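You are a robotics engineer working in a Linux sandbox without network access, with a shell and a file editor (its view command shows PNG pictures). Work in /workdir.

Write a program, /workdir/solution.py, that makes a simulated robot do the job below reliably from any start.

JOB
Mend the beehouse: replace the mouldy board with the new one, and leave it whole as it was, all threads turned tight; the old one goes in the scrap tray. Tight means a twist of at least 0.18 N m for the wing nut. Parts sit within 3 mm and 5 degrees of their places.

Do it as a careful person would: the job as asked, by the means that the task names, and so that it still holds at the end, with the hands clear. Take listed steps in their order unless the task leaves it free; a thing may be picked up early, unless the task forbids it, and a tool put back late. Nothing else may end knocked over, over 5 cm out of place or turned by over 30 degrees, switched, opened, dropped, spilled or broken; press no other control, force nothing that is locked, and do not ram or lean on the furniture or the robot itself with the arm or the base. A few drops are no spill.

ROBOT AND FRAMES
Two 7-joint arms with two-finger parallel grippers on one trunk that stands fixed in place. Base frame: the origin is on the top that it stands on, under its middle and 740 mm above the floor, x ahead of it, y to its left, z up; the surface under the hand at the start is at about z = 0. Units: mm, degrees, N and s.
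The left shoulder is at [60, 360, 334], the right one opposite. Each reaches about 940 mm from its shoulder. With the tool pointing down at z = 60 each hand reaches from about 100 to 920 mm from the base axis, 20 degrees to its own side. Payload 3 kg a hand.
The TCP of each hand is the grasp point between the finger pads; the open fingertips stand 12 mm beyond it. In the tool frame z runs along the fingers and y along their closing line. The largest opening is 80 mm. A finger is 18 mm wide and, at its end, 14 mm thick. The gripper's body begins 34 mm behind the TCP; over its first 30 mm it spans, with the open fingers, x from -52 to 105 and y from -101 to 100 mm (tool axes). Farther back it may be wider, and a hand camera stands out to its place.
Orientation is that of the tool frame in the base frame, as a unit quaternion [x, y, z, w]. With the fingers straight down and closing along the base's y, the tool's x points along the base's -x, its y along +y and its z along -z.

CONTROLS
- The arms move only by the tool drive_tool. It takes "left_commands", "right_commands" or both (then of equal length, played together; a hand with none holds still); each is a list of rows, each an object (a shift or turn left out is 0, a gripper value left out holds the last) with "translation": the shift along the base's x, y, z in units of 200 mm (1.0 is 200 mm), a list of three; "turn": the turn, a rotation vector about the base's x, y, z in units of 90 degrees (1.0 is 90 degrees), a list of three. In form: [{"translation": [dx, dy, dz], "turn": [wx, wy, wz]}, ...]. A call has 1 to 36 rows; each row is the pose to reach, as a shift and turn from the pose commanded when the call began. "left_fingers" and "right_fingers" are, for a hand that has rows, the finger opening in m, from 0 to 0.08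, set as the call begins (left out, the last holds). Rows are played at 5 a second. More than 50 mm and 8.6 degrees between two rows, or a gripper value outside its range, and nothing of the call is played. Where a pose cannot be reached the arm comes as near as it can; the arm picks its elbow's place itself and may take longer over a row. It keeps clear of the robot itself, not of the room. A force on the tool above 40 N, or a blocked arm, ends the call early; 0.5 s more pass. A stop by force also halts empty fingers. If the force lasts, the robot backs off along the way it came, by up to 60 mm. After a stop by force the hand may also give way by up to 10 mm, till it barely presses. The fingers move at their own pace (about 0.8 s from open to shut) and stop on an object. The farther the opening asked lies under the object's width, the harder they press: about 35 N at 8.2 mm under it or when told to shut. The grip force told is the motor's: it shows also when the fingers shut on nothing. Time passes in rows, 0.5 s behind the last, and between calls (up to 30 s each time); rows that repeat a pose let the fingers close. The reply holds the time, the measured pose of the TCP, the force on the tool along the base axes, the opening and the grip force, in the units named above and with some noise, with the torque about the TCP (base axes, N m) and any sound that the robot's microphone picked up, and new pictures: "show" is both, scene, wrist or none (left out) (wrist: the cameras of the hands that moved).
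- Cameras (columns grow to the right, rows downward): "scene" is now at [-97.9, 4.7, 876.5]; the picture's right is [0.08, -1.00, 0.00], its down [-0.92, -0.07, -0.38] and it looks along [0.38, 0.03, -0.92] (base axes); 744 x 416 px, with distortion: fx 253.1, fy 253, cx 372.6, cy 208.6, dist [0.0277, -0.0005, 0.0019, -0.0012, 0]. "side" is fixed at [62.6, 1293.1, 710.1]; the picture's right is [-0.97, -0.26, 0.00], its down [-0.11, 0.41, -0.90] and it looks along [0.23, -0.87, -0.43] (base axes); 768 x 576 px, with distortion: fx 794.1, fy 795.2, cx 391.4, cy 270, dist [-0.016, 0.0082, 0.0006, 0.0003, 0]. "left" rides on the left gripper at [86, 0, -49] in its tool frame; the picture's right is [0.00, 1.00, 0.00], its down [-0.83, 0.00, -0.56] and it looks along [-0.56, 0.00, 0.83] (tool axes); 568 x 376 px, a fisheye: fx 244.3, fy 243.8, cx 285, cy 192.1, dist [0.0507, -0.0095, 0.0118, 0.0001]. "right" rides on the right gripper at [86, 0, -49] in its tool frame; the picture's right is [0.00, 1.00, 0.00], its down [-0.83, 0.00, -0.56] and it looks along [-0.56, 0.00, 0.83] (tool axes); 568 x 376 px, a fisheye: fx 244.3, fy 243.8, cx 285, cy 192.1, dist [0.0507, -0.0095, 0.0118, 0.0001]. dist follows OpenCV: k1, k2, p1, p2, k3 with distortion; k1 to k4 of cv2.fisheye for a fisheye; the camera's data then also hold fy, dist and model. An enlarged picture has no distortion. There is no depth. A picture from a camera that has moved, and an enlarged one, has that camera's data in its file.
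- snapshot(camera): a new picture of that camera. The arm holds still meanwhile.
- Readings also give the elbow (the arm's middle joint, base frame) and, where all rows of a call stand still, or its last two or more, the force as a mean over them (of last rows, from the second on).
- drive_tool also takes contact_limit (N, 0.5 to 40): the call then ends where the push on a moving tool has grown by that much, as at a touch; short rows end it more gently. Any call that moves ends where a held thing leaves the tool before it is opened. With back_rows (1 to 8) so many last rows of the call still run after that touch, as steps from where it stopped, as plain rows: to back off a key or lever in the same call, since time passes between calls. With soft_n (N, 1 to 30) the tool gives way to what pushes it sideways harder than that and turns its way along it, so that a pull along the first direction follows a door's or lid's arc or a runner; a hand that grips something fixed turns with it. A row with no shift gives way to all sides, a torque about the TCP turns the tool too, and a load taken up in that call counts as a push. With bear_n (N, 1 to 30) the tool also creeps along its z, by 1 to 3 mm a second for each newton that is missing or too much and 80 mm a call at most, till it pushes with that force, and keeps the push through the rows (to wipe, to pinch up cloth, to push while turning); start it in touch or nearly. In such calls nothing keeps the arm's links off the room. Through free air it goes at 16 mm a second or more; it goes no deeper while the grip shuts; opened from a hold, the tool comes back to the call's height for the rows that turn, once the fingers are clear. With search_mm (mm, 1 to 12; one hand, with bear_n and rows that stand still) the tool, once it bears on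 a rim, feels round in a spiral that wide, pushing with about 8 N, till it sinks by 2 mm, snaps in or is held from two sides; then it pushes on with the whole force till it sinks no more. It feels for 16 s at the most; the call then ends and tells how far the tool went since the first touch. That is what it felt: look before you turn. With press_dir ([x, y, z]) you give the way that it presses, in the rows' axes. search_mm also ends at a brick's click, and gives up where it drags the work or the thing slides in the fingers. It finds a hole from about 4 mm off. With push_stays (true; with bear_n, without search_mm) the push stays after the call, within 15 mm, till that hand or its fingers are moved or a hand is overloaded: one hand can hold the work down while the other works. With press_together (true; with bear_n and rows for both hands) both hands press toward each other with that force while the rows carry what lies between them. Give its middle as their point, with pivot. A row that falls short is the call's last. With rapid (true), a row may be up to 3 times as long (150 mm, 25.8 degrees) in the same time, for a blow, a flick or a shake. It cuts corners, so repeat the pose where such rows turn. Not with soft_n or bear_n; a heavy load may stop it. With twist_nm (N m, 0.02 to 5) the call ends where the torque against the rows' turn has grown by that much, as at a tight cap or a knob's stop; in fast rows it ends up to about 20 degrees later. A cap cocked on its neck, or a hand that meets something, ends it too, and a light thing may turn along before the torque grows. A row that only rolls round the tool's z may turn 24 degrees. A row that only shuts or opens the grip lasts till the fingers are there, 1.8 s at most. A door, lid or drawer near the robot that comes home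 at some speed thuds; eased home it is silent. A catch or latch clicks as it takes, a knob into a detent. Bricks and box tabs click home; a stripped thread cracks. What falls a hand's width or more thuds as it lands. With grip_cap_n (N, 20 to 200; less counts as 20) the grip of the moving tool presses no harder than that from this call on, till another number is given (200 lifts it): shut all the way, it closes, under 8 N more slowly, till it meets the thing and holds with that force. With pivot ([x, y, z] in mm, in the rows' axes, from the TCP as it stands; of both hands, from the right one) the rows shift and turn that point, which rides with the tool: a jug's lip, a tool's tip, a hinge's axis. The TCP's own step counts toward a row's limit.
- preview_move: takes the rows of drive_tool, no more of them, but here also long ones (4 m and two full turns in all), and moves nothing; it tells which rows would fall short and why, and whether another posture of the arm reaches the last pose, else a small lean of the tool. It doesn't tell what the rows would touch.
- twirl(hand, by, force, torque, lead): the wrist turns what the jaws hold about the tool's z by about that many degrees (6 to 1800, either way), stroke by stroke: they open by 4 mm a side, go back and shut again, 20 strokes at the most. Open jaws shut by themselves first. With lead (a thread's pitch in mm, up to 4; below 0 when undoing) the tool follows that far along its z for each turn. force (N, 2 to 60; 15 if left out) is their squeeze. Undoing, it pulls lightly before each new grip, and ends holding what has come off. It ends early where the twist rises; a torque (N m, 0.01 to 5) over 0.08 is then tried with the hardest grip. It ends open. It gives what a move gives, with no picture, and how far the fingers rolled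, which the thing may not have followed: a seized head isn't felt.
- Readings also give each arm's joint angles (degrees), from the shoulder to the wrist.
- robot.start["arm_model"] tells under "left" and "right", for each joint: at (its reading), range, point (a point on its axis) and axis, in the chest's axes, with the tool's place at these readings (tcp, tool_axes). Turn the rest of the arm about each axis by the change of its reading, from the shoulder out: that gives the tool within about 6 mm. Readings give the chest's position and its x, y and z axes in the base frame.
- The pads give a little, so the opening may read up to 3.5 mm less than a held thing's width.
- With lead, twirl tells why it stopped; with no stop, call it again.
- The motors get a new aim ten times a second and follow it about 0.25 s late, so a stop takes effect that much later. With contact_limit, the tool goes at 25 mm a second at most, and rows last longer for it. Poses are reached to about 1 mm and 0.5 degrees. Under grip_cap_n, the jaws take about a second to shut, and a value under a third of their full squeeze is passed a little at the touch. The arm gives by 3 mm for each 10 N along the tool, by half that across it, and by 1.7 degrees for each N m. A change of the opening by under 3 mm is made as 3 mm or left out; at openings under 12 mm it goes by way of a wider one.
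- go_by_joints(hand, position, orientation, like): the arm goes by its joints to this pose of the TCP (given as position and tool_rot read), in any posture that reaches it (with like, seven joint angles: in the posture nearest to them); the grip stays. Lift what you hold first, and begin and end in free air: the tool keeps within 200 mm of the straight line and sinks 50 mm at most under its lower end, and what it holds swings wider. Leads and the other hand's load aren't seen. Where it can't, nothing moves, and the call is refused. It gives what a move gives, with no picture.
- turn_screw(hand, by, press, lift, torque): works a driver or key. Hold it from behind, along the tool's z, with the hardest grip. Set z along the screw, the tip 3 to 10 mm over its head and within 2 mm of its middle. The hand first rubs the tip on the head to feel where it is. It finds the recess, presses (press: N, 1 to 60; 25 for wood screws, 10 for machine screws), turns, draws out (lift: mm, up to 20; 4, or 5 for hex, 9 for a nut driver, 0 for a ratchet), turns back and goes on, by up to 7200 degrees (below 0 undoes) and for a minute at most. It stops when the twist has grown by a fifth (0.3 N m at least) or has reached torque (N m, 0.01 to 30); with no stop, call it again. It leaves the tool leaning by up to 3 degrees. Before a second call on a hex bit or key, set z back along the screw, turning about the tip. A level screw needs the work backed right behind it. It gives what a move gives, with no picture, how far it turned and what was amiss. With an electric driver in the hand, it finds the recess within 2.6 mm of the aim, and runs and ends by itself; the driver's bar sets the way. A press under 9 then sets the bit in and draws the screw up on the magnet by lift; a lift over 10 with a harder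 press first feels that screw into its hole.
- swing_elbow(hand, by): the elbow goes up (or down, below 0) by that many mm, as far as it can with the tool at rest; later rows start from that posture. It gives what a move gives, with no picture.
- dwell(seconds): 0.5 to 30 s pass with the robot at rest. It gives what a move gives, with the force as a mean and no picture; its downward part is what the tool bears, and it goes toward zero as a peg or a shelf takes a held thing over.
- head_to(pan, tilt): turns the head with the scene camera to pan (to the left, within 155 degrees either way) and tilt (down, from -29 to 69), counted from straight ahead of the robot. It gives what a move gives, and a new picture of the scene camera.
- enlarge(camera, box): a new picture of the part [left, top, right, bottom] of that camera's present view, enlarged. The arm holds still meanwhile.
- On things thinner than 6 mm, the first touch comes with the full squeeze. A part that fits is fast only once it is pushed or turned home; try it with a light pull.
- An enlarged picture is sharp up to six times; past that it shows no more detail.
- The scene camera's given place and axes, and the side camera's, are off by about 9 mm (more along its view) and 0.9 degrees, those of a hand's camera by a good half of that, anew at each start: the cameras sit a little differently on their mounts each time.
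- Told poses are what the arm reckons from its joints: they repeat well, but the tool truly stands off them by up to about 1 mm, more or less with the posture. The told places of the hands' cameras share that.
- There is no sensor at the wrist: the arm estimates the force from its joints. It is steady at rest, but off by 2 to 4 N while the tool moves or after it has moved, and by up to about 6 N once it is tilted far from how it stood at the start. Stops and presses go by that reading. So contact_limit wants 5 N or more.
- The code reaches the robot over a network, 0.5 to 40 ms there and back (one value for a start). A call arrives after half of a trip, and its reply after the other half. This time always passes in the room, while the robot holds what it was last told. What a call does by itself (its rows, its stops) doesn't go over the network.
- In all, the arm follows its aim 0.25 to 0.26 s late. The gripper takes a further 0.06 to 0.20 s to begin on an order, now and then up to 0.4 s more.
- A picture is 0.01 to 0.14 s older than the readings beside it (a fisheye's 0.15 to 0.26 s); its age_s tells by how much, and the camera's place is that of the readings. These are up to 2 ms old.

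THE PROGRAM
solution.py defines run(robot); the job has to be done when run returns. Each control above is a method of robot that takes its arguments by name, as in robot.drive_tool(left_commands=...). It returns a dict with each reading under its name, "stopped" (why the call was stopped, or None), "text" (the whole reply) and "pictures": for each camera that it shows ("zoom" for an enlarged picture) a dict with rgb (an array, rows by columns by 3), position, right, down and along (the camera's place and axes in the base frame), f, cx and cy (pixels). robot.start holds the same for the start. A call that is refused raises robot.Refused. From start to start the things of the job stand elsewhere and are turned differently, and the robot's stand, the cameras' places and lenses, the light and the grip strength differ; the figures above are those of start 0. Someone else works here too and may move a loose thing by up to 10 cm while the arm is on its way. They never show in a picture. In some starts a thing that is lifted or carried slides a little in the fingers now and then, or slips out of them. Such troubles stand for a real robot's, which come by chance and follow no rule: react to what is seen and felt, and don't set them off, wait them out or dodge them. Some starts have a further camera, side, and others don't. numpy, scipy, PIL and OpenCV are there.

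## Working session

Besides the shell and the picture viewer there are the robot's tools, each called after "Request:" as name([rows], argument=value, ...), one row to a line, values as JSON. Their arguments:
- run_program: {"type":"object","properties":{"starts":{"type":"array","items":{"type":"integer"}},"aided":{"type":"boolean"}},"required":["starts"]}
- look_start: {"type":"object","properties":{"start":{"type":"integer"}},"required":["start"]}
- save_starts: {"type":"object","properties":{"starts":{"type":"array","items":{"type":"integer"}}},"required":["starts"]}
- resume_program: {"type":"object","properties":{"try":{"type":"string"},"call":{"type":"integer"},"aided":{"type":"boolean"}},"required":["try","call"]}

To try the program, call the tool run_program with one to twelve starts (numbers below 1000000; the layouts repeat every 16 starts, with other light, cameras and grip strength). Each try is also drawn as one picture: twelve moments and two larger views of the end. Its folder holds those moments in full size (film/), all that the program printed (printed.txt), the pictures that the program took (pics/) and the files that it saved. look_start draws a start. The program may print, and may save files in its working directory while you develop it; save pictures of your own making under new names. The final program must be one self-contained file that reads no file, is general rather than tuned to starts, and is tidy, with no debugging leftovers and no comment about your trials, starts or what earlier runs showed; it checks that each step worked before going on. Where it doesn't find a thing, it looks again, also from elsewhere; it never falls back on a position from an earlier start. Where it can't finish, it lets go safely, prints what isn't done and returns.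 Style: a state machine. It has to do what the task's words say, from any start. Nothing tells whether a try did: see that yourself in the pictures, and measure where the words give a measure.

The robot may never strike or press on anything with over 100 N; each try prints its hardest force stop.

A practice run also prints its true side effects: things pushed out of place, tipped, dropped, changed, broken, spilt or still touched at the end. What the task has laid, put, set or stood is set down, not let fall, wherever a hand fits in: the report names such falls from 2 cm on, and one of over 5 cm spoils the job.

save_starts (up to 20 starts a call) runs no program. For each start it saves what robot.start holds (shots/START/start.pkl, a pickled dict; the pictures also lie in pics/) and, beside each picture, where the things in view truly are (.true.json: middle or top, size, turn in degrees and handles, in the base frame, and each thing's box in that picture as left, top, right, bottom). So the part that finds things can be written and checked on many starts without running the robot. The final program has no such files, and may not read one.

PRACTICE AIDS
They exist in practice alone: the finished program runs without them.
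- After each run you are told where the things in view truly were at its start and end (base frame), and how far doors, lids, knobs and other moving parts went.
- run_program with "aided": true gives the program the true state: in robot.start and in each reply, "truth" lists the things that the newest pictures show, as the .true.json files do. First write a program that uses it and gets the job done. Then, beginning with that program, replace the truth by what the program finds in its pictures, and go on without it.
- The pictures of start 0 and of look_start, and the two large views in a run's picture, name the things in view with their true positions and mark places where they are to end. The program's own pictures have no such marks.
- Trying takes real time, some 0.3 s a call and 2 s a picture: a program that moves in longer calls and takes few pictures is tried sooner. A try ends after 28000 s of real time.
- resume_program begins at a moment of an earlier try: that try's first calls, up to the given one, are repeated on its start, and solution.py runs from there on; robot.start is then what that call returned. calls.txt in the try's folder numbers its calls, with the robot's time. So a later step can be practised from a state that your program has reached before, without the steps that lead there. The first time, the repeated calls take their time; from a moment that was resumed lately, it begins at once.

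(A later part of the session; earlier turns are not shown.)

```bash
cd /workdir && cat src/a_geometry.py src/b_vision.py src/c_things.py
```

```text
"""Mends the beehouse: the mouldy board goes in the scrap tray and the new one takes its place.

The hand cameras find each thing by its colour and then fit a model of its edges. The right hand unscrews the wing
nuts, lays the roof and the upper boards aside, swaps the board, builds the house up again and tightens the nuts.
The left hand passes over what the right one cannot reach. `Job` is the state machine; when a step fails its check,
the hands are freed, whatever got away is found and laid ready again, and the step is taken anew.
"""

from contextlib import suppress
from functools import cache, partial
from itertools import islice

import cv2
import numpy as np
from scipy.optimize import minimize
from scipy.spatial import cKDTree
from scipy.spatial.transform import Rotation

# ---------------------------------------------------------------- geometry
# Poses are 4 x 4 matrices; lengths are in mm and angles in degrees.

inv = np.linalg.inv
norm = np.linalg.norm


def frame(place=(0, 0, 0), turn=(0, 0, 0)):
    pose = np.eye(4)
    pose[:3, :3] = cv2.Rodrigues(np.radians(np.array(turn, float)))[0]
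    pose[:3, 3] = place
    return pose


def flat(x=0, y=0, z=0, yaw=0):
    return frame((x, y, z), (0, 0, yaw))


def nudge(v):
    return frame(v[:3], v[3:6])


def raised(pose, by):
    return flat(z=by) @ pose


def at_height(pose, z):
    return raised(pose, z - pose[2, 3])


def carry(pose, points):
    return np.asarray(points, float) @ pose[:3, :3].T + pose[:3, 3]


def turn_of(pose):
    return Rotation.from_matrix(pose[:3, :3]).as_rotvec(degrees=True)


def heading(pose):
    return np.degrees(np.arctan2(-pose[0, 1], pose[1, 1]))


def tilt(pose):
    return np.degrees(np.arccos(np.clip(pose[2, 2], -1, 1)))


def wrap(angle, period=360):
    return (angle + period / 2) % period - period / 2


def apart(a, b):
    return norm(a[:2, 3] - b[:2, 3])


def differ(a, b):
    """How far two poses differ, in mm and in degrees."""
    return norm(a[:3, 3] - b[:3, 3]), norm(turn_of(inv(a) @ b))


def close(a, b, mm, degrees):
    shift, turn = differ(a, b)
    return shift <= mm and turn <= degrees


def grip(x=0, y=0, z=0, yaw=0, lean=0):
    """Tool pointing down. At yaw 0 its camera is on the -x side; a positive lean lifts the camera's side."""
    return flat(x, y, z, yaw) @ frame(turn=(0, 180 + lean, 0))


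def steps(limit, step):
    return np.arange(-limit, limit + 1e-6, step)


def grid(*axes):
    return np.stack(np.meshgrid(*axes, indexing='ij'), -1).reshape(-1, len(axes)).astype(float)


def block(x, y, z, pose=np.eye(4)):
    """A box as (pose of its middle, half sizes), from its ranges along the axes of `pose`."""
    ranges = np.array([r if np.ndim(r) else (-r, r) for r in (x, y, z)], float)
    return pose @ frame(ranges.mean(1)), np.ptp(ranges, axis=1) / 2


def moved(pose, blocks):
    return [(pose @ middle, half) for middle, half in blocks]


def distance(blocks, points):
    """Distance of each point from the nearest of the boxes."""
    gaps = [norm(np.maximum(np.abs((points - m[:3, 3]) @ m[:3, :3]) - half, 0), axis=1) for m, half in blocks]
    return np.min(gaps, axis=0)


def hidden(blocks, eye, points):
    """Which points lie behind one of the boxes, seen from `eye`."""
    behind, rays = np.zeros(len(points), bool), (points - eye).T
    for middle, half in blocks:
        start = ((eye - middle[:3, 3]) @ middle[:3, :3])[:, None]
        pace = 1 / (middle[:3, :3].T @ rays + 1e-9)
        reach = (half - .3)[:, None] * np.abs(pace)
        enter, leave = (-start * pace - reach).max(0), (-start * pace + reach).min(0)
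        behind |= (enter < leave) & (enter < 1) & (enter > 0)
    return behind


def lines(ends, step=4.0):
    """Points along straight edges, as rows of place and direction."""
    rows = []
    for a, b in np.array(ends, float):
        count = max(2, round(norm(b - a) / step))
        share = (np.arange(count)[:, None] + .5) / count
        rows.append(np.hstack([a + share * (b - a), np.tile((b - a) / norm(b - a), (count, 1))]))
    return np.vstack(rows)


def circle(x, y, z, radius, count=12):
    angle = np.arange(count) * 2 * np.pi / count
    c, s, zero = np.cos(angle), np.sin(angle), np.zeros(count)
    return np.stack([x + radius * c, y + radius * s, z + zero, -s, c, zero], 1)


def outline(x, y, z, step=4.0, corner=0):
    ends = [((s * x, corner - y, z), (s * x, y - corner, z)) for s in (1, -1)]
    return lines(ends + [((corner - x, s * y, z), (x - corner, s * y, z)) for s in (1, -1)], step)


def mirrored(edges, axis):
    flip = np.ones(6)
    flip[[axis, axis + 3]] = -1
    return np.vstack([edges, edges * flip])


def carried(pose, edges):
    return np.hstack([carry(pose, edges[:, :3]), edges[:, 3:] @ pose[:3, :3].T])


def flanks(x, radius, low, high, eye, step=2.0):
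    """The two contour lines of an upright cylinder, seen from `eye`."""
    towards = np.array([eye[0] - x, eye[1]])
    side = radius * np.array([-towards[1], towards[0]]) / (norm(towards) + 1e-9)
    return lines([((x + u, v, low), (x + u, v, high)) for u, v in (side, -side)], step)
# ---------------------------------------------------------------- pictures

CAMERA = frame((86, 0, -49), (0, -34.2, 0)) @ flat(yaw=90)
DIRECTIONS, NO_TONE = 12, ((0, 0, 0), (0, 0, 1))


class View:
    """One picture of a hand camera, with the pose of the tool and of the camera.

    Its tints are log red/green, log blue/green and log brightness. They are counted from `tone`, which holds the
    tints of the bench top in the shade and in the light: the brighter a pixel, the more the second one counts.
    """

    def __init__(self, picture, place, gap, mount, tone):
        self.picture, self.gap = picture, gap
        axes = np.stack([picture['right'], picture['down'], picture['along']], 1)
        self.tool = frame(place)
        self.tool[:3, :3] = Rotation.from_matrix(axes @ CAMERA[:3, :3].T).as_matrix()
        self.camera = self.tool @ mount
        self.eye = self.camera[:3, 3]
        rgb = picture['rgb'].astype(np.float32) / 255
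        self.image = cv2.GaussianBlur(np.sqrt(rgb + .02), (0, 0), .7)
        soft = cv2.GaussianBlur(rgb, (0, 0), 1.0)
        self.logs = np.log(soft + .05) - .8 * np.log(1 - .6 * soft ** 3)  # undoes the camera's tone curve
        red, green, blue = np.moveaxis(self.logs, -1, 0)
        shade, light = np.float32(tone)
        self.tints = np.stack([red - green, blue - green, self.logs.max(-1)], -1) - shade
        self.tints[..., :2] -= np.clip(self.tints[..., 2:] / (light - shade)[2], 0, 1) * (light - shade)[:2]
        self.ridges = {}

    def pixels(self, points, camera=None):
        camera = self.camera if camera is None else camera
        p = self.picture
        x, y, z = np.moveaxis((points - camera[:3, 3]) @ camera[:3, :3], -1, 0)
        if p.get('model') == 'fisheye':
            radius = np.hypot(x, y) + 1e-9
            angle = np.minimum(np.arctan2(radius, z), 1.6)
            scale = angle * np.polyval([*p['dist'][3::-1], 1], angle * angle) / radius
        else:
            scale = 1 / np.maximum(z, 1e-3)
        return np.stack([p['cx'] + p['f'] * scale * x, p['cy'] + p.get('fy', p['f']) * scale * y], -1)

    def frames(self, uv):
        """Which pixels lie inside the picture and its lens circle."""
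        height, width = self.image.shape[:2]
        inside = (uv > 3).all(-1) & (uv < (width - 4, height - 4)).all(-1)
        if self.picture.get('model') == 'fisheye':
            inside &= norm(uv - (self.picture['cx'], self.picture['cy']), axis=-1) < 272
        return inside

    def sees(self, points, blocks):
        return self.frames(self.pixels(points)) & ~hidden(blocks, self.eye, points)

    def covered(self, blocks):
        """Which pixels the boxes take up."""
        mask = np.zeros(self.image.shape[:2], np.uint8)
        for middle, half in blocks:
            uv = self.pixels(carry(middle, grid(*[steps(1, .5)] * 3) * (half + 3)))
            if self.frames(uv).any():
                cv2.fillConvexPoly(mask, cv2.convexHull(uv.round().astype(np.int32)), 1)
        return mask > 0

    def sample(self, image, uv):
        """Values of `image` (rows, columns, ...) at the nearest pixels."""
        rows, columns = (np.clip(uv[..., 1 - axis] + .5, 0, image.shape[axis] - 1).astype(int) for axis in (0, 1))
        return image[rows, columns]

    def normals(self, edges, camera=None):
        uv = self.pixels(edges[:, :3], camera)
        along = self.pixels(edges[:, :3] + .1 * edges[:, 3:], camera) - uv
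        return uv, along[:, ::-1] * (1, -1) / (norm(along, axis=1)[:, None] + 1e-9)

    def edge_map(self, blur):
        """How clearly there is an edge across each of a few directions, 0 to 1, per pixel."""
        if blur not in self.ridges:
            dx, dy = (cv2.Scharr(self.image, -1, *order, scale=1 / 16) for order in ((1, 0), (0, 1)))
            angles = np.arange(DIRECTIONS) * np.pi / DIRECTIONS
            ways = np.float32([np.cos(angles), np.sin(angles)]).T
            slope = np.stack([norm(dx * c + dy * s, axis=2) for c, s in ways], -1)
            slope = np.maximum(slope - np.roll(slope, DIRECTIONS // 2, -1) - .006, 0)
            self.ridges[blur] = cv2.GaussianBlur(slope / (slope + .05), (0, 0), blur)
        return self.ridges[blur]

    def support(self, edges, shifts, blur, camera=None):
        """Mean edge strength under the model, for each shift of it."""
        normal = self.normals(edges, camera)[1]
        way = np.round(np.arctan2(normal[:, 1], normal[:, 0]) * DIRECTIONS / np.pi).astype(int) % DIRECTIONS
        strength = self.edge_map(blur)
        uv = self.pixels(edges[:, :3] + shifts[:, None], camera)
        uv = np.clip(uv + .5, 0, (strength.shape[1] - 1, strength.shape[0] - 1)).astype(int)
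        return strength[uv[..., 1], uv[..., 0], way].mean(1)

    def nearest_edges(self, edges, reach, camera=None):
        """For each model point the best picture edge within `reach` pixels: place, normal and weight."""
        uv, normal = self.normals(edges, camera)
        offsets = steps(reach + 1, .5)
        spots = (uv[:, None, None] + offsets[:, None, None] * normal[:, None, None]
                 + steps(1.5, 1.5)[:, None] * (normal[:, ::-1] * (-1, 1))[:, None, None])
        spots = spots.astype(np.float32).reshape(len(uv), -1, 2)
        profile = cv2.remap(self.image, spots, None, cv2.INTER_CUBIC, borderMode=cv2.BORDER_REPLICATE)
        profile = profile.reshape(len(uv), -1, 3, 3).mean(2)
        slope = norm(profile[:, 2:] - profile[:, :-2], axis=2)
        before, here, after, offsets = slope[:, :-2], slope[:, 1:-1], slope[:, 2:], offsets[2:-2]
        merit = np.sqrt(here) * ((here >= before) & (here > after)) * np.exp(-.7 * (offsets / reach) ** 2)
        best = np.arange(len(uv)), merit.argmax(1)
        bend = np.minimum(before[best] - 2 * here[best] + after[best], -1e-9)
        offset = offsets[best[1]] + np.clip(.25 * (before[best] - after[best]) / bend, -.5, .5)
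        weight = (merit[best] > 0) * self.frames(uv) * np.clip((here[best] - .008) / .03, 0, 1)
        return uv + offset[:, None] * normal, normal, weight


def fit_edges(model, spread, reaches):
    """Fits parameters, each with a prior `spread` about zero, to the picture edges.

    model(x) lists (view, camera pose, edges). Returns x and the share of edge points that were met.
    """
    x = np.zeros(len(spread))
    prior = np.diag(1 / np.square(spread, dtype=float))
    for reach in reaches:
        found = [view.nearest_edges(edges, reach, camera) for view, camera, edges in model(x)]
        weight = np.concatenate([f[2] for f in found])

        def misses(y):
            return np.concatenate([((view.pixels(edges[:, :3], camera) - uv) * normal).sum(1)
                                   for (view, camera, edges), (uv, normal, _) in zip(model(y), found)])

        miss = misses(x)
        slopes = np.stack([(misses(x + .01 * e) - miss) / .01 for e in np.eye(len(x))], 1)
        for tolerance in (reach / 2, reach / 3, reach / 4):
            trust = weight / (1 + (miss / tolerance) ** 2)
            step = -np.linalg.solve(slopes.T * trust @ slopes + prior, slopes.T @ (trust * miss) + prior @ x)
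            x, miss = x + step, miss + slopes @ step
    return x, np.mean((np.abs(miss) < .8) & (weight > .25))


# Edges of one finger (tool axes, y from the pad's face) and of the hand's body, as the hand camera sees them.
FINGER_EDGES = lines([((10.8, 8.1, 6.1), (10.8, 8.1, -6.2)), ((10.6, 13, 6), (10.6, 13.1, -6.3)),
                      ((10.7, 14.5, -7.4), (12.1, 23.1, -22.3)), ((10.9, 24.9, -24.4), (10.8, 24.9, -31)),
                      ((10, 6.8, -7.3), (-4.5, 6.8, -7.4)), ((-7.3, 7.7, -8.2), (-8.2, 13.1, -17.3)),
                      ((-7.3, 1.4, -6.5), (-7.4, 5.9, -6.5)), ((8, 2.1, 9.8), (8.9, 11, 9.4))], 1.2)
BODY_EDGE = lines([((15.1, -60, -34.9), (15.1, 60, -34.9))], 8)
MOUNT_SPREAD = [6, 6, 6, .4, .4, .4]


def finger_edges(view):
    fingers = mirrored(carried(flat(y=view.gap / 2), FINGER_EDGES), 1)
    return carried(view.tool, np.vstack([fingers, BODY_EDGE]))


def mount_from_fingers(view):
    """Where the camera truly sits on the hand, and the share of finger edges that agree with it."""
    edges, shift = finger_edges(view), np.zeros(3)
    for limit, step, blur in ((15, 1.5, 4), (2, .5, 1.5)):
        shifts = shift + grid(*[steps(limit, step)] * 3)
        shift = shifts[view.support(edges, -shifts @ view.tool[:3, :3].T, blur, view.tool @ CAMERA).argmax()]
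    rough = frame(shift) @ CAMERA
    x, share = fit_edges(lambda x: [(view, view.tool @ rough @ nudge(x), edges)], MOUNT_SPREAD, (5, 3, 2, 2))
    return rough @ nudge(x), share
# ---------------------------------------------------------------- things
# A part's frame lies in the middle of its underside, with x along its length.

ROD_X, ROD_TOP, FOOT_TOP, TRAY_FLOOR = 45, 161, 22, 4


class Shape:
    """Visible edges, solid boxes, and the top face by whose colour the shape is sought."""

    def __init__(self, half, height, edges, blocks, face=None, border=8, upright=(), fingers=0):
        self.half, self.height, self.blocks, self.upright = half, height, blocks, upright
        self.fixed_edges, self.middle, self.radius = edges, np.array([0, 0, height / 2]), norm([*half, height / 2])
        self.face, x, y = face or (flat(z=height), *half)
        self.inside = carry(self.face, grid(np.linspace(-.92, .92, 9) * x, np.linspace(-.88, .88, 5) * y, [0]))
        self.outside = carry(self.face, outline(x + border, y + border, 0, (x + y + 2 * border) / 10)[:, :3])
        self.claim = np.vstack([outline(*half, 0, 12)[:, :3], self.inside[::2] * (1, 1, 0),
                                grid(steps(20, 10), (-fingers, fingers), [0])])
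        pitch = 5 + min(max(half), 200) / 25
        self.skin = np.vstack([carry(middle, grid(*[np.linspace(-h, h, int(h / pitch) + 2) for h in size]))
                               for middle, size in blocks])

    def edges(self, eye):
        return np.vstack([self.fixed_edges] + [flanks(*cylinder, eye) for cylinder in self.upright])


def board_shape():
    """Four grooves run from the open end at -x to an end wall at +x."""
    sides = [((-75, y, 16), (67.5, y, 16)) for y in (7.3, 14.8, 18.2, 25.7)]
    ends = [((-75, a, 16), (-75, b, 16)) for a, b in ((0, 7.3), (14.8, 18.2), (25.7, 29))]
    ends += [((67.5, a, 16), (67.5, b, 16)) for a, b in ((7.3, 14.8), (18.2, 25.7))] + [((75, 0, 16), (75, 29, 16))]
    half = np.vstack([lines(sides, 12), lines([((-75, 29, 16), (75, 29, 16))], 6), lines(ends, 2)])
    holes = [circle(x, 0, z, 3.6, 16) for x in (-ROD_X, ROD_X) for z in (0, 16)]
    edges = [mirrored(half, 1), outline(75, 29, 0, 10), *holes]
    return Shape((75, 29), 16, np.vstack(edges), [block(75, 29, (0, 16))], fingers=48)


def roof_shape():
    quarter = np.vstack([lines([((0, 12, 30), (88, 12, 30)), ((0, 46, 4), (88, 46, 4))], 6),
                         lines([((88, 0, 30), (88, 12, 30)), ((88, 16, 16.7), (88, 46, 4))], 3)])
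    edges = [mirrored(mirrored(quarter, 0), 1), mirrored(circle(ROD_X, 0, 30, 3.6, 16), 0)]
    blocks = [block(88, 46, (0, 4)), block(88, 28, (0, 11)), block(88, 12, (0, 30))]
    return Shape((88, 46), 30, np.vstack(edges), blocks, (flat(z=8), 88, 46), 10)


def nut_shape():
    profile = [(4.7, 10.4), (12, 20), (18, 20), (18, 10.5)]
    wing = [((a, 2, b), (c, 2, d)) for (a, b), (c, d) in zip(profile, profile[1:])]
    wing = np.vstack([mirrored(lines(wing, 2), 1), lines([((x, -2, 20), (x, 2, 20)) for x in (12, 18)], 1.3)])
    rim = circle(0, 0, 10.4, 7.4, 28)
    edges = [mirrored(wing, 0), rim[np.abs(rim[:, 1]) > 2.5], circle(0, 0, 10.4, 2.75, 16)]
    blocks = [block(6.6, 3.7, (0, 10), flat(yaw=yaw)) for yaw in (0, 60, 120)]
    for side in (flat(), flat(yaw=180)):
        slant = side @ frame(turn=(0, 37.7, 0))
        blocks += [block((12, 18), 2, (10.5, 20), side), block((-2.6, 7.6), 2, (8, 20), slant)]
    return Shape((18, 7.5), 20, np.vstack(edges), blocks, (flat(z=11), 12, 4), 16, [(0, 7.4, 2, 9)], 36)


def foot_shape():
    rods = (-ROD_X, ROD_X)
    edges = [outline(95, 54.7, FOOT_TOP, 5, 3)] + [circle(x, 0, ROD_TOP, 1.5, 8) for x in rods]
    blocks = [block(95, 55, (0, FOOT_TOP))] + [block((x - 2, x + 2), 2, (FOOT_TOP, ROD_TOP)) for x in rods]
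    return Shape((95, 55), FOOT_TOP, np.vstack(edges), blocks, upright=[(x, 3, 127, 157) for x in rods])


def tray_shape():
    walls = [block((s * 100, s * 104), 59, (0, 28)) for s in (1, -1)]
    walls += [block(104, (s * 55, s * 59), (0, 28)) for s in (1, -1)]
    return Shape((104, 59), 28, outline(104, 59, 28, 5, 14), walls + [block(100, 55, (0, TRAY_FLOOR))],
                 (flat(z=24), 104, 59), 10)


def leaflet_shape():
    """A sheet that leans back towards +x, on its stand."""
    sheet = frame((-21, 0, 135), (0, -60.3, 0))
    blocks = [block(151, 211, (-4, 0), sheet), block((30, 97), 210, (0, 60)), block((30, 60), 210, (0, 200))]
    return Shape((97, 210), 265, carried(sheet, outline(151, 211, 0, 10)), blocks, (sheet, 151, 211), 14)


def trunk_shape():
    """The foot of the robot's pole and the bases of its arms."""
    bases = [block(x, y, (0, z), flat(y=side)) for side in (360, -360)
             for x, y, z in (((0, 132), 45, 140), ((-90, 116), 86, 140), ((-90, 80), 95, 20))]
    return Shape((200, 455), 140, None, bases + [block(45, 45, (0, 300))])


BOARD, ROOF, NUT, FOOT = board_shape(), roof_shape(), nut_shape(), foot_shape()
TRAY, LEAFLET, TRUNK = tray_shape(), leaflet_shape(), trunk_shape()
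OVERTURNED = frame((0, 0, BOARD.height), (180, 0, 0))

# Tints. The third number tells whether a thing is dark or bright, where that matters.
YELLOW, BRASS, TERRACOTTA = (.05, -.72, 0), (.12, -.62, 0), (.3, -.11, 0)
BLACK, WHITE = (-.22, .14, -1), (-.22, .13, 1)


class Thing:
    """A thing and what carries it: the bench (None), another thing or an arm."""

    def __init__(self, name, shape, *colours, home=None):
        self.name, self.shape, self.colours, self.home = name, shape, list(colours), home
        self.carrier = self.offset = None

    @property
    def pose(self):
        return self.offset if self.carrier is None else self.carrier.pose @ self.offset

    def set(self, pose, carrier=None):
        self.carrier, self.offset = carrier, pose if carrier is None else inv(carrier.pose) @ pose

    def blocks(self):
        return moved(self.pose, self.shape.blocks)

    def skin(self):
        return carry(self.pose, self.shape.skin)

    def bottom(self):
        return self.skin()[:, 2].min()

    def edges(self, eye):
        return carried(self.pose, self.shape.edges(carry(inv(self.pose), eye)))


def bench_tone(view):
    """The tints that the wooden bench top has in this view, in the shade and in the light."""
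    uv = view.pixels(grid(steps(270, 15) + 400, steps(390, 15), [0]))
    tints = view.sample(view.tints, uv[view.frames(uv)])
    wood = tints[tints[:, 0] > np.quantile(tints[:, 0], .6) - .12]
    lit = wood[:, 2] > np.quantile(wood[:, 2], (.1, .9)).mean()
    return np.median(wood[~lit], 0), np.median(wood[lit], 0)


def likeness(tints, colours):
    """0 to 1 for each tint: how well it matches one of the colours."""
    best = np.zeros(tints.shape[:-1], np.float32)
    for *hue, light in colours:
        size = norm(hue)
        along, across = (tints[..., :2] @ axis for axis in np.float32([hue, (-hue[1], hue[0])] / size))
        match = np.clip((along / size - .35) / .3, 0, 1) * np.exp(-(across / (.08 + .27 * np.abs(along))) ** 4)
        if light:
            match *= np.clip((tints[..., 2] - .5) * light * 4 + .5, 0, 1)
        best = np.maximum(best, match)
    return best


def seek(view, match, shape, places, blocks, yaws=None):
    """The pose, at one of the places, where the shape's top face best covers the matching pixels; and its score."""
    middles = places + (0, 0, shape.face[2, 3])
    places = places[view.sample(cv2.blur(match, (5, 5)), view.pixels(middles)) > .3]
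    places = places[view.sees(places + (0, 0, shape.face[2, 3]), blocks)]
    best = None, 0
    for yaw in np.arange(-90, 90, 5) if yaws is None else yaws:
        if len(places):
            uv = [view.pixels(carry(flat(yaw=yaw), ring) + places[:, None]) for ring in (shape.inside, shape.outside)]
            inside, outside = ((view.sample(match, u) * view.frames(u)).mean(1) for u in uv)
            score = inside - outside
            if score.max() > best[1]:
                best = flat(*places[score.argmax()], yaw), score.max()
    return best


def align(view, edges, pose, reach, swing, blocks):
    """The slide and turn on the level, about `pose`, that lays the edges on the picture's; and the share met."""
    edges = edges[view.sees(edges[:, :3], blocks)]
    if len(edges) < 25:
        return np.eye(4), 0
    centre = frame(pose[:3, 3])
    local = carried(inv(centre), edges)
    pitch = norm(edges[:, :3] - view.eye, axis=1).min() / view.picture['f']
    step = max(1.6 * pitch, reach / 9)
    shifts = grid(steps(step * np.ceil(reach / step), step), steps(step * np.ceil(reach / step), step), [0])
    turn = np.degrees(1.5 * step / norm(local[:, :2], axis=1).max())
    yaws = steps(turn * np.ceil(swing / turn), turn)
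    scores = np.array([view.support(carried(centre @ flat(yaw=yaw), local), shifts, 1.0) for yaw in yaws])
    row, column = np.unravel_index(scores.argmax(), scores.shape)
    start = centre @ flat(*shifts[column], yaws[row])
    x, share = fit_edges(lambda x: [(view, view.camera, carried(start @ flat(*x), local))], (3, 3, .7, 5), (3, 2, 2))
    return start @ flat(x[0], x[1], 0, x[3]) @ inv(centre), share


def lengthwise(view, edges, pose, blocks):
    """The slide along the pose's x at which the edges find most support in the picture."""
    edges, slides = edges[view.sees(edges[:, :3], blocks)], steps(105, 1)
    return slides[view.support(edges, np.outer(slides, pose[:3, 0]), 1.0).argmax()] if len(edges) else 0


@cache
def hand_blocks(gap):
    """The gripper, its camera and its flange, in tool axes."""
    fingers = [block(10, np.sort(s * (gap / 2 + np.array(y))), z)
               for s in (1, -1) for y, z in (((0, 14), (-8, 12)), ((6, 21), (-18, -8)), ((4, 25), (-34, -18)))]
    body = [block(18, 101, (-50, -34)), block(26, 103, (-100, -50)), block((-52, -26), 17, (-84, -44))]
    camera = [block((66, 106), 24, (-70, -34)), block((55, 90), 14, (-95, -66)), block((26, 60), 14, (-110, -82))]
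    return fingers + body + camera + [block(46, 46, (-170, -100))]


def own_blocks(view):
    """What of the hand stands in its camera's way."""
    return moved(view.tool, hand_blocks(view.gap)[:8])


def fit_in_hand(view, shape, pose, reach):
    """The pose of a held part that may have slid or tipped between the pads; and the share of edges met."""
    def edges_at(placed):
        edges = carried(placed, shape.edges(carry(inv(placed), view.eye)))
        return edges[view.sees(edges[:, :3], own_blocks(view) + moved(placed, shape.blocks))]

    best = pose, -1
    shifts = grid(steps(reach, .75), [0], steps(reach, .75)) @ view.tool[:3, :3].T
    for tip in steps(reach, 1):
        tipped = view.tool @ frame(turn=(0, tip, 0)) @ inv(view.tool) @ pose
        edges = edges_at(tipped)
        if len(edges) >= 20:
            scores = view.support(edges, shifts, 1.5)
            if scores.max() > best[1]:
                best = frame(shifts[scores.argmax()]) @ tipped, scores.max()
    if best[1] < 0:
        return pose, 0
    local = carried(inv(view.tool), edges_at(best[0]))
    x, share = fit_edges(lambda x: [(view, view.camera, carried(view.tool @ nudge(x), local))],
                         (2, .5, 2, .2, 2, .2), (4, 3, 2))
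    return view.tool @ nudge(x) @ inv(view.tool) @ best[0], share


class Silhouette:
    """What a view shows round a place: rays from the eye, and for each how well it has the colour sought."""

    def __init__(self, view, match, known, centre, radius, blocks):
        plane = steps(radius, radius / 20)
        facing = Rotation.align_vectors([centre - view.eye], [(0, 0, 1)])[0].as_rotvec(degrees=True)
        rays = carry(frame(centre - view.eye, facing), grid(plane, plane, [0]))
        uv = view.pixels(view.eye + rays)
        shown = view.sample(match, uv)
        tells = view.frames(uv) & ~view.sample(known, uv) & ((shown > .5) | view.sees(view.eye + .9 * rays, blocks))
        self.eye, self.points, self.shown = view.eye, view.eye + 2 * rays[tells], shown[tells]

    def overlap(self, blocks):
        """The intersection and the union of the boxes' outline with the colour."""
        covered = hidden(blocks, self.eye, self.points)
        return self.shown[covered].sum(), np.maximum(self.shown, covered).sum()


def fit_outline(silhouettes, shape, starts, freedom):
    """The pose, near one of the starts, in which the shape best fills the silhouettes; and the share that it fills."""
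    def placed(x, start):
        centre = carry(start, shape.middle)
        return frame(centre) @ nudge(x) @ frame(-centre) @ start

    def misfit(x, start):
        pose = placed(x, start)
        common, either = np.sum([silhouette.overlap(moved(pose, shape.blocks)) for silhouette in silhouettes], 0)
        return 1 - common / (either + 1e-9) + .01 * (1 - pose[2, 2])

    fits = [(misfit(np.zeros(6), start), start) for start in starts]
    for count, size in ((8, 1), (3, .6), (1, .3)):
        simplex = size * np.vstack([np.zeros(6), np.diag(freedom)])
        options = {'initial_simplex': simplex, 'maxfev': 130}
        refine = partial(minimize, misfit, simplex[0], method='Nelder-Mead', options=options)
        found = [(refine(args=(start,)), start) for _, start in sorted(fits, key=lambda fit: fit[0])[:count]]
        fits = [(result.fun, placed(result.x, start)) for result, start in found]
    return fits[0][1], 1 - fits[0][0]


def closed_end(view, pose, blocks):
    """Above 0 where the board's end wall lies at its +x end: only at the open end do grooves break the top face."""
    contrast = []
    for end in (-1, 1):
        along = end * np.array([69.5, 71, 72.5])
        groove, rib = (carry(pose, grid(along, across, [16])) for across in ((-22, -11, 11, 22), (-3, -1, 1, 3)))
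        seen = view.sees(groove, blocks) & view.sees(rib, blocks)
        if seen.sum() < 5:
            return 0
        groove, rib = (view.sample(view.logs, view.pixels(points[seen])) for points in (groove, rib))
        contrast.append(np.median(norm(groove - rib, axis=1)))
    return contrast[0] - contrast[1]


def ribbing(view, pose, blocks):
    """How often and how much the brightness rises and falls across a board's top face; None if that is not in view."""
    points = carry(pose, grid(steps(25.5, 1.5), steps(60, 6), [16])[:, [1, 0, 2]]).reshape(-1, 21, 3)
    seen = view.sees(points.reshape(-1, 3), blocks).reshape(-1, 21).all(0)
    if seen.sum() > 6 and carry(inv(pose), view.eye)[2] > 60:
        profile = np.median(view.sample(view.tints, view.pixels(points[:, seen]))[..., 2], axis=1)
        return np.abs(np.diff(profile)).sum() - np.ptp(profile)


def rib_tints(view, pose, blocks, shift=0):
    """The tints along a board's middle rib; with `shift`, at points that much further along."""
    points = grid(steps(66, 2), steps(5, 2.5), [16])
    points = points[np.abs(np.abs(points[:, 0]) - ROD_X) > 10]
    points = points[view.sees(carry(pose, points), blocks)]
    return view.sample(view.tints, view.pixels(carry(pose @ flat(shift), points)))
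```

```bash
cd /workdir && cat src/d_arms.py src/e_bench.py
```

```text
# ---------------------------------------------------------------- arms


class Mishap(Exception):
    """A step has gone wrong in a way that a fresh look may mend. `lost` is a thing that has to be found anew."""

    def __init__(self, what, lost=None):
        super().__init__(what)
        self.lost = lost


class Arm:
    """Moves one hand along poses and keeps its readings."""

    NEAR, FAR = 212, 706  # the distances from shoulder to wrist that the elbow can make

    def __init__(self, robot, side, rest):
        self.robot, self.side, self.rest = robot, side, rest
        self.sign = 1 if side == 'left' else -1
        self.shoulder = np.array([60, 360 * self.sign, 334])
        self.mount, self.tone = CAMERA, NO_TONE
        self.held = self.width = None
        self.read(robot.start)
        self.aim = self.pose

    def read(self, reply):
        keys = 'position', 'tool_rot', 'finger_gap', 'contact_force', 'torque'
        place, turn, self.gap, force, torque = (reply[f'{self.side}_{key}'] for key in keys)
        self.pose = frame(place, Rotation.from_quat(turn).as_rotvec(degrees=True))
        self.load, self.twist = -force[2], torque[2]

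    def wrist(self, pose):
        back = carry(pose, (0, 0, -207))
        inward = self.shoulder - back
        inward -= pose[:3, 2] * (inward @ pose[:3, 2])
        return back + 88 * inward / norm(inward)

    def span(self, pose):
        return norm(self.wrist(pose) - self.shoulder)

    def bearing(self, pose):
        return np.degrees(np.arctan2(pose[1, 3] - self.shoulder[1], pose[0, 3] - self.shoulder[0]))

    def roll(self, pose):
        """The tool's heading, counted from the middle of the last joint's range."""
        return wrap(heading(pose) - self.bearing(pose) + 45 * self.sign)

    def reaches(self, pose, spare=0):
        return self.NEAR + spare <= self.span(pose) <= self.FAR - spare and abs(self.roll(pose)) < 140

    def in_reach(self, pose, spare=4):
        """The pose, leant about the TCP just so far that the arm spans it."""
        across, centre = flat(yaw=self.bearing(pose))[:3, 1], frame(pose[:3, 3])
        for _ in range(45):
            span = self.span(pose)
            if self.NEAR + spare <= span <= self.FAR - spare:
                break
            pose = centre @ frame(turn=across * (1 if span < self.FAR / 2 else -1)) @ inv(centre) @ pose
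        return pose

    def drawn_in(self, goal, height, share):
        """A pose this share of the way to the goal, but at an easy distance from the shoulder."""
        bearing, roll = ((1 - share) * angle(self.aim) + share * angle(goal) for angle in (self.bearing, self.roll))
        return flat(*self.shoulder[:2], height, bearing) @ grip(430, 0, 0, roll - 45 * self.sign)

    def blocks(self, pose, gap, laden):
        """The hand and the wrist; if laden, also what the hand holds."""
        wrist = block((-60, 134), 60, (-55, 60), flat(*self.wrist(pose), self.bearing(pose)))
        blocks = moved(pose, hand_blocks(gap)) + [wrist]
        return blocks + (moved(pose @ self.held.offset, self.held.shape.blocks) if laden and self.held else [])

    def path(self, *poses, pace=45, turn=8):
        """Rows from the present aim through the poses. They go round the shoulder, and the wrist stays in its range."""
        rows, pivot = [], frame(self.shoulder)
        for start, goal in zip((self.aim, *poses), poses):
            swing = wrap(self.bearing(goal) - self.bearing(start))
            yaw = swing + self.roll(goal) - self.roll(start)
            tilt = turn_of(inv(start) @ flat(yaw=-yaw) @ goal)
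            a, b = start[:3, 3] - self.shoulder, carry(flat(yaw=-swing), goal[:3, 3] - self.shoulder)
            length = np.hypot(norm(b - a), np.radians(swing) * max(norm(a[:2]), norm(b[:2])))
            count = int(max(1, np.ceil(length / pace), np.ceil(np.hypot(yaw, norm(tilt)) / turn)))
            for share in np.arange(1, count + 1) / count:
                rows.append(flat(yaw=yaw * share) @ start @ frame(turn=tilt * share))
                rows[-1][:3, 3] = carry(pivot @ flat(yaw=swing * share), a + share * (b - a))
        return rows

    def commands(self, rows):
        commands, last = [], np.zeros(3)
        for row in rows:
            turn = turn_of(row @ inv(self.aim))
            last = min(turn, turn * (1 - 360 / (norm(turn) + 1e-9)), key=lambda way: norm(way - last))
            commands.append({'translation': ((row - self.aim)[:3, 3] / 200).tolist(), 'turn': (last / 90).tolist()})
        return {f'{self.side}_commands': commands}

    def can(self, rows):
        rows = rows[::-(len(rows) // 37 + 1)][::-1]
        return 'fall short' not in self.robot.preview_move(**self.commands(rows))['text']

    def play(self, rows, gap=None, **limits):
        """Plays the rows; False where one of the given limits has ended them."""
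        fingers = {} if gap is None else {f'{self.side}_fingers': gap / 1000}
        for first in range(0, len(rows), 36):
            part = rows[first:first + 36]
            reply = self.robot.drive_tool(**self.commands(part), **fingers, **limits)
            self.read(reply)
            stopped = reply['stopped']
            if not stopped and close(self.pose, part[-1], 5, 4):
                self.aim = part[-1]
                continue
            self.aim = self.pose
            if stopped and 'asked' in stopped:
                return False
            raise Mishap(f'the {self.side} hand was ' + (stopped or 'left short of its aim'))
        return True

    def move(self, *poses, gap=None, settle=2, **pace):
        """Sets the fingers, then goes through the poses and comes to rest."""
        rows = [self.aim] * (gap is not None) + self.path(*poses, **pace)
        self.play(rows + rows[-1:] * settle, gap)

    def feel(self, goal, force):
        """Goes slowly to the goal or to a touch, and creeps at the last. Returns how far the goal still is."""
        rows = self.path(goal, pace=1.5)
        self.play(rows[-7::-3][::-1] + rows[-6:], contact_limit=force)
        return differ(self.aim, goal)[0]

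    def raise_elbow(self):
        """Brings an elbow that has swung aside back to where it leaves the arm most freedom."""
        with suppress(self.robot.Refused):
            self.read(self.robot.swing_elbow(hand=self.side, by=300))
            self.aim = self.pose

    def fold(self, joints):
        """Takes the posture nearest to these joint angles at the place of rest, if there is a way to it."""
        turn = Rotation.from_matrix(self.rest[:3, :3]).as_quat()
        with suppress(self.robot.Refused):
            self.read(self.robot.go_by_joints(hand=self.side, position=self.rest[:3, 3].tolist(),
                                              orientation=turn.tolist(), like=joints))
            self.aim = self.pose

    def look(self, box=None):
        """A picture from the hand at rest. The next move starts from where the hand truly is."""
        reply = self.robot.enlarge(camera=self.side, box=box) if box else self.robot.snapshot(camera=self.side)
        picture = next(iter(reply['pictures'].values()))
        view = View(picture, self.pose[:3, 3], self.gap, self.mount, self.tone)
        self.pose = self.aim = view.tool
        return view
# ---------------------------------------------------------------- the bench

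BOARDS, NUT_SEAT, NUT_START = 6, 148, 154.5
WALL, BENCH_END = 715, -395  # the working room ends here, ahead and to the right
ASKEW = 8  # a part that leans more than this does not lie on its base
RIBBED = 4  # the grooved face of a board shows more ribbing than this, its underside less
SPOTS = grid(np.arange(150, WALL, 15), np.arange(BENCH_END, 340, 15), [0])


class Bench:
    """What stands on the bench, kept up to date from pictures."""

    def __init__(self):
        self.house, self.trunk = Thing('beehouse', FOOT), Thing('robot', TRUNK)
        self.tray, self.leaflet = Thing('scrap tray', TRAY, BLACK), Thing('leaflet', LEAFLET, WHITE)
        self.new = Thing('new board', BOARD, YELLOW)
        self.boards = [Thing(f'board {n + 1}', BOARD, home=flat(z=FOOT_TOP + 16 * n)) for n in range(BOARDS)]
        self.roof = Thing('roof', ROOF, TERRACOTTA, home=flat(z=FOOT_TOP + 16 * BOARDS))
        self.nuts = [Thing(f'{name} wing nut', NUT, BRASS, home=flat(x, 0, NUT_START))
                     for name, x in (('near', -ROD_X), ('far', ROD_X))]
        self.trunk.set(flat())
        for part in self.boards + [self.roof]:
            part.carrier, part.offset = self.house, part.home
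        for nut in self.nuts:
            nut.carrier, nut.offset = self.house, at_height(nut.home, NUT_SEAT)
        self.bare, self.reserved, self.mouldy = np.zeros(len(SPOTS), bool), {}, None

    def things(self, but=()):
        """The things whose place is known."""
        things = [self.trunk, self.leaflet, self.tray, self.house, self.new, self.roof] + self.boards + self.nuts
        return [thing for thing in things if thing not in but and thing.offset is not None
                and (thing.carrier is not self.house or self.house.offset is not None)]

    def stack(self):
        return [part for part in self.boards + [self.new, self.roof] if part.carrier is self.house]

    def in_place(self, part):
        return part.carrier is self.house and close(part.offset, part.home, 3, 5)

    def top(self):
        """The uppermost of the parts that are stacked on the rods."""
        return max(self.stack(), key=lambda part: part.offset[2, 3], default=self.house)

    def screens(self, view, but=()):
        """All that may hide something in this view."""
        return own_blocks(view) + [box for thing in self.things(but) for box in thing.blocks()]

    def note_bare(self, view):
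        """Marks the spots at which the view shows bare bench top."""
        tints = np.abs(view.sample(cv2.medianBlur(view.tints, 5), view.pixels(SPOTS)))
        self.bare |= view.sees(SPOTS, self.screens(view)) & (tints < (.13, .13, .8)).all(1)

    def edges(self, view, thing):
        return np.vstack([part.edges(view.eye) for part in ([thing, self.top()] if thing is self.house else [thing])])

    def match(self, view, thing, reach):
        """Shifts a thing to where the view shows its edges. Returns how well edges and colour agree, 0 to 1."""
        swing = 90 if thing.shape is NUT else 6
        shift, share = align(view, self.edges(view, thing), thing.pose, reach, swing, self.screens(view))
        thing.set(shift @ thing.pose, thing.carrier)
        part = self.top() if thing is self.house else thing
        face = carry(part.pose, part.shape.inside)
        face = face[view.sees(face, self.screens(view, [part]))]
        if len(face) > 8 and part.colours:
            colour = likeness(view.sample(view.tints, view.pixels(face)), part.colours).mean()
            share = (share + .15 * (colour > .92)) * (colour > .2)
        return share

    def track(self, view, thing, reach=8):
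        """Corrects the pose of a thing that is about where it was, or slid lengthwise. False if it isn't there."""
        if tilt(thing.pose) > ASKEW:
            silhouette = self.silhouette(view, thing, carry(thing.pose, thing.shape.middle))
            pose, share = fit_outline([silhouette], thing.shape, [thing.pose], (4, 4, 0, 0, 0, 6))
            if share > .75:
                thing.set(pose, thing.carrier)
            common, either = silhouette.overlap(thing.blocks())
            return common > .22 * either
        before = thing.offset
        share, best = self.match(view, thing, reach), thing.offset
        slide = lengthwise(view, self.edges(view, thing), thing.pose, self.screens(view))
        if thing.shape is not NUT and abs(slide) > 3:
            thing.offset = best @ flat(slide)
            share, best = max((share, best), (self.match(view, thing, 4) - .05, thing.offset), key=lambda fit: fit[0])
        thing.offset = best if share > .55 else before
        if share > .55 and thing.shape is BOARD and closed_end(view, thing.pose, self.screens(view)) < -.2:
            thing.offset = best @ flat(yaw=180)
            self.match(view, thing, reach)
        return share > .55

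    def colour_maps(self, view, thing):
        """How well each pixel has the thing's colour, and which pixels belong to other things that may have it too."""
        colours = (self.top() if thing is self.house else thing).colours

        def alike(other):
            if other.colours and other is not self.leaflet:
                return likeness(np.array(other.colours), colours).max() > .15
            return other is self.leaflet or other.shape is BOARD

        known = np.zeros(view.image.shape[:2], bool)
        for other in sorted(self.things([thing, thing.carrier]), key=Thing.bottom):
            if other.carrier is not thing and (alike(other) or other.carrier is self.house):
                known[view.covered(other.blocks())] = alike(other)
        match = likeness(view.tints, colours)
        if thing is self.mouldy:
            blotch = int(12 * view.picture['f'] / view.eye[2]) | 1
            match = cv2.morphologyEx(cv2.blur(match, (3, 3)), cv2.MORPH_CLOSE, np.ones((blotch, blotch), np.uint8))
        return match, known

    def silhouette(self, view, part, centre):
        match, known = self.colour_maps(view, part)
        return Silhouette(view, match, known, centre, 1.3 * part.shape.radius, self.screens(view, [part]))

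    def patches(self, view, part):
        """Where the view shows patches like the part, on the bench or on top of the house; the nearest first."""
        match, known = self.colour_maps(view, part)
        xs, ys = np.arange(0, WALL + 60, 2), np.arange(BENCH_END - 60, 760, 2)
        points = grid(xs, ys, [10])
        uv = view.pixels(points)
        shown = (view.sample(match * ~known, uv) > .5) & view.frames(uv)
        labels = cv2.connectedComponents(shown.reshape(len(xs), -1).astype(np.uint8))[1].ravel()
        sizes = np.bincount(labels) / np.prod(part.shape.half)
        places = [points[labels == label].mean(0) for label in np.flatnonzero((sizes > .25) & (sizes < 4))]
        aloft = [place + (view.eye - place) * (ROD_TOP - 10) / (view.eye[2] - 10) for place in places]
        places += [place for place in aloft if apart(frame(place), self.house.pose) < 90]
        return sorted(places, key=lambda place: apart(frame(place), part.pose))

    def pin_down(self, views, part, place):
        """Finds how a part lies from its outline in several views, the first of which shows it over `place`."""
        shape, eye = part.shape, views[0].eye
        disc = grid(*[steps(shape.radius, shape.radius / 6)] * 2, [0])
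        ray = (eye - place) / (eye - place)[2]
        layers = np.array([place + ray * (z - place[2]) + disc for z in range(4, 190, 3)])
        votes = sum(view.sample(match * ~known, view.pixels(layers))
                    for view in views for match, known in [self.colour_maps(view, part)]) ** 3 + 1e-9
        level = votes.sum(1).argmax()
        centre = np.average(layers[level], 0, votes[level])
        starts = [flat(*centre, yaw) @ frame(turn=(roll, 0, 0)) @ frame(turn=(0, pitch, 0)) @ frame(-shape.middle)
                  for yaw, roll, pitch in grid(range(0, 360, 20), range(0, 181, 30), (-50, -25, 0, 25, 50, 90))]
        pose, share = fit_outline([self.silhouette(view, part, centre) for view in views[-3:]], shape, starts,
                                  [shape.radius / 7] * 3 + [15] * 3)
        if share < .6:
            return False
        if shape is BOARD:
            pose = max(pose, pose @ OVERTURNED, key=lambda way: max(
                filter(None, (ribbing(view, way, self.screens(view, [part])) for view in views)), default=RIBBED))
        pose = pose if tilt(pose) > ASKEW else flat(*pose[:3, 3], heading(pose))
        self.lay(part, raised(pose, -self.fall(part, pose)))
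        self.track(views[-1], part)
        return True

    def fall(self, part, pose):
        """How far a part at this pose is above the bench top, or above what else lies under its lowest points."""
        skin = carry(pose, part.shape.skin)
        bottom, blocks = skin[:, 2].min(), [box for thing in self.things([part]) for box in thing.blocks()]
        feet = skin[skin[:, 2] < bottom + 3]
        drops = np.arange(-3, min(bottom - 1, 12), .5)
        touches = (drop for drop in drops if distance(blocks, feet - (0, 0, drop)).min() < .3)
        return next(touches, bottom if bottom < 14 else 0)

    def lay(self, thing, pose):
        """Notes a loose thing at a pose, or on the tray's floor if that is about where it is."""
        thing.set(pose)
        level = min(tilt(pose), 180 - tilt(pose)) < ASKEW
        if level and thing is not self.tray and self.tray.offset is not None and thing.bottom() < 2 * TRAY_FLOOR:
            if (np.abs(carry(inv(self.tray.pose), pose[:3, 3])[:2]) < TRAY.half).all():
                thing.set(raised(pose, TRAY_FLOOR - thing.bottom()), self.tray)

    def spot(self, view, thing):
        """Finds the thing in the view: where it was, or else wherever its colour shows."""
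        if thing.offset is not None and self.track(view, thing):
            return True
        sought = self.top() if thing is self.house else thing
        rise = sought.offset[2, 3] if thing is self.house else 0
        step = {NUT: 3, LEAFLET: 12}.get(sought.shape, 6)
        places = grid(np.arange(0, WALL, step), np.arange(BENCH_END - 60, 720, step), [rise])
        own = [thing] + [part for part in self.things() if part.carrier is thing]
        match, known = self.colour_maps(view, thing)
        pose, score = seek(view, match * ~known, sought.shape, places, self.screens(view, own),
                           steps(45, 3) if thing is self.leaflet else None)
        if score < .4:
            return False
        before = thing.carrier, thing.offset
        if thing.offset is not None and abs(wrap(heading(pose) - heading(thing.pose))) > 90:
            pose = pose @ flat(yaw=180)
        self.lay(thing, at_height(pose, 0))
        if self.track(view, thing, 2 * step):
            return True
        thing.carrier, thing.offset = before
        return False

    def on_rod(self, view, place):
        """The place, shifted to the tip of the rod that the view shows there."""
        foot, eye = frame((*place[:2, 3], 0)), view.eye - place[:3, 3]
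        edges = np.vstack([circle(0, 0, ROD_TOP, 1.65, 16), flanks(0, 3, NUT_SEAT + 1, ROD_TOP - 4, eye, .7)])
        shift, share = align(view, carried(foot, edges), foot, 3, 0, own_blocks(view))
        return frame((shift @ foot - foot)[:3, 3] * (share > .6)) @ place

    def sits(self, view, part):
        """Whether the view shows the part lying flat on the rods. Notes it if a board lies the other way round."""
        if part.shape is NUT:
            return self.track(view, part, 4)
        if not self.track(view, self.house):
            return False
        if part.shape is BOARD and closed_end(view, part.pose, self.screens(view)) < -.5:
            part.offset = part.offset @ flat(yaw=180)
        pose, share = fit_in_hand(view, part.shape, part.pose, 6)
        return share > .55 and close(pose, part.pose, 2.5, 2)

    def examine(self, view, board):
        """Learns the top board's colour, whether it is blotched with mould, and which way the boards face."""
        tints, before, after = (rib_tints(view, board.pose, self.screens(view), shift) for shift in (0, -4, 4))
        if np.median(norm((before - after)[:, :2], axis=1)) > .065:
            yellow, olive, _ = np.array_split(tints[np.argsort(tints[:, 1])], 3)
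            board.colours = [np.median(blotches, 0) * (1, 1, 0) for blotches in (yellow, olive)]
            self.mouldy = self.mouldy or board
            return
        board.colours = [np.median(tints, 0) * (1, 1, 0)]
        if closed_end(view, board.pose, self.screens(view)) < -.2:
            for part in self.stack():
                part.offset = part.home = part.home @ flat(yaw=180)

    def clearances(self, arm, poses, gap, but=(), laden=True):
        """For each pose of the arm's tool, the room that is left to the things, the wall and the bench top."""
        points = np.vstack([thing.skin() for thing in self.things([arm.held, *but])])
        rooms = []
        for pose in poses:
            blocks = arm.blocks(pose, gap, laden)
            near = points[norm(points - carry(pose, (0, 0, -100)), axis=1) < 260]
            extents = np.array([np.abs(middle[:3, :3]) @ half * (1, 0, -1) + middle[:3, 3] for middle, half in blocks])
            rooms.append(min(distance(blocks, near).min(initial=WALL - extents[:, 0].max()), extents[6:10, 2].min()))
        return np.array(rooms)

    def room(self, shape, pose, but=()):
        """How far a shape at this pose, and the fingers that hold it, would be from the things, seen from above."""
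        points = np.vstack([thing.skin() for thing in self.things(but)])
        return cKDTree(points[:, :2]).query(carry(pose, shape.claim)[:, :2])[0].min()

    def lies_well(self, part):
        """Whether a part rests on its base, in the open and in no other's place; or is a board in the tray."""
        if part.carrier is self.tray:
            return part is self.mouldy or (part.shape is BOARD and tilt(part.pose) < ASKEW)
        claim = cKDTree(carry(part.pose, part.shape.claim))
        rooms = [claim.query(carry(place, other.shape.claim))[0].min() - 5
                 for other, place in self.reserved.items() if other is not part]
        rooms.append(self.room(part.shape, part.pose, [part]))
        return tilt(part.pose) < ASKEW and part.bottom() < 1 and min(rooms) > 5

    def free_places(self, part, arms, margin, avoid=()):
        """Poses on the bare bench with this margin round the part and the fingers; the least wasteful first."""
        things = self.things([part])
        taken = [(thing, thing.pose) for thing in things] + list(self.reserved.items())
        claims = [carry(pose, thing.shape.claim) for thing, pose in taken if thing is not part]
        points = np.vstack([thing.skin() for thing in things] + claims)
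        crowd, tall, spots = cKDTree(points[:, :2]), cKDTree(points[points[:, 2] > 40, :2]), SPOTS[:, :2]
        usable = (crowd.query(spots)[0] > part.shape.half[1] + margin) & (tall.query(spots)[0] > 60)
        for arm in arms:
            usable &= np.abs(norm(spots - arm.shoulder[:2], axis=1) - 525) < 250
        for thing in avoid:
            usable &= norm(spots - thing.pose[:2, 3], axis=1) > 300
        spots = spots[usable]
        cost = norm(spots - part.pose[:2, 3], axis=1) / 20
        places = []
        for yaw in range(0, 180, 15):
            covered = spots[:, None] + carry(flat(yaw=yaw), part.shape.claim)[:, :2]
            edge = np.minimum(WALL - covered[..., 0], covered[..., 1] - BENCH_END + margin)
            room = np.minimum(crowd.query(covered, distance_upper_bound=150)[0], np.minimum(edge, 150))
            fits = room.min(1) > margin
            bare = self.bare[cKDTree(SPOTS[:, :2]).query(covered[fits])[1]].mean(1)
            costs = (cost + room.mean(1))[fits] + 300 * np.maximum(.9 - bare, 0)
            places += [(c, *spot, 0, yaw) for c, spot in zip(costs, spots[fits])]
        return (flat(*place[1:]) for place in sorted(places))
```

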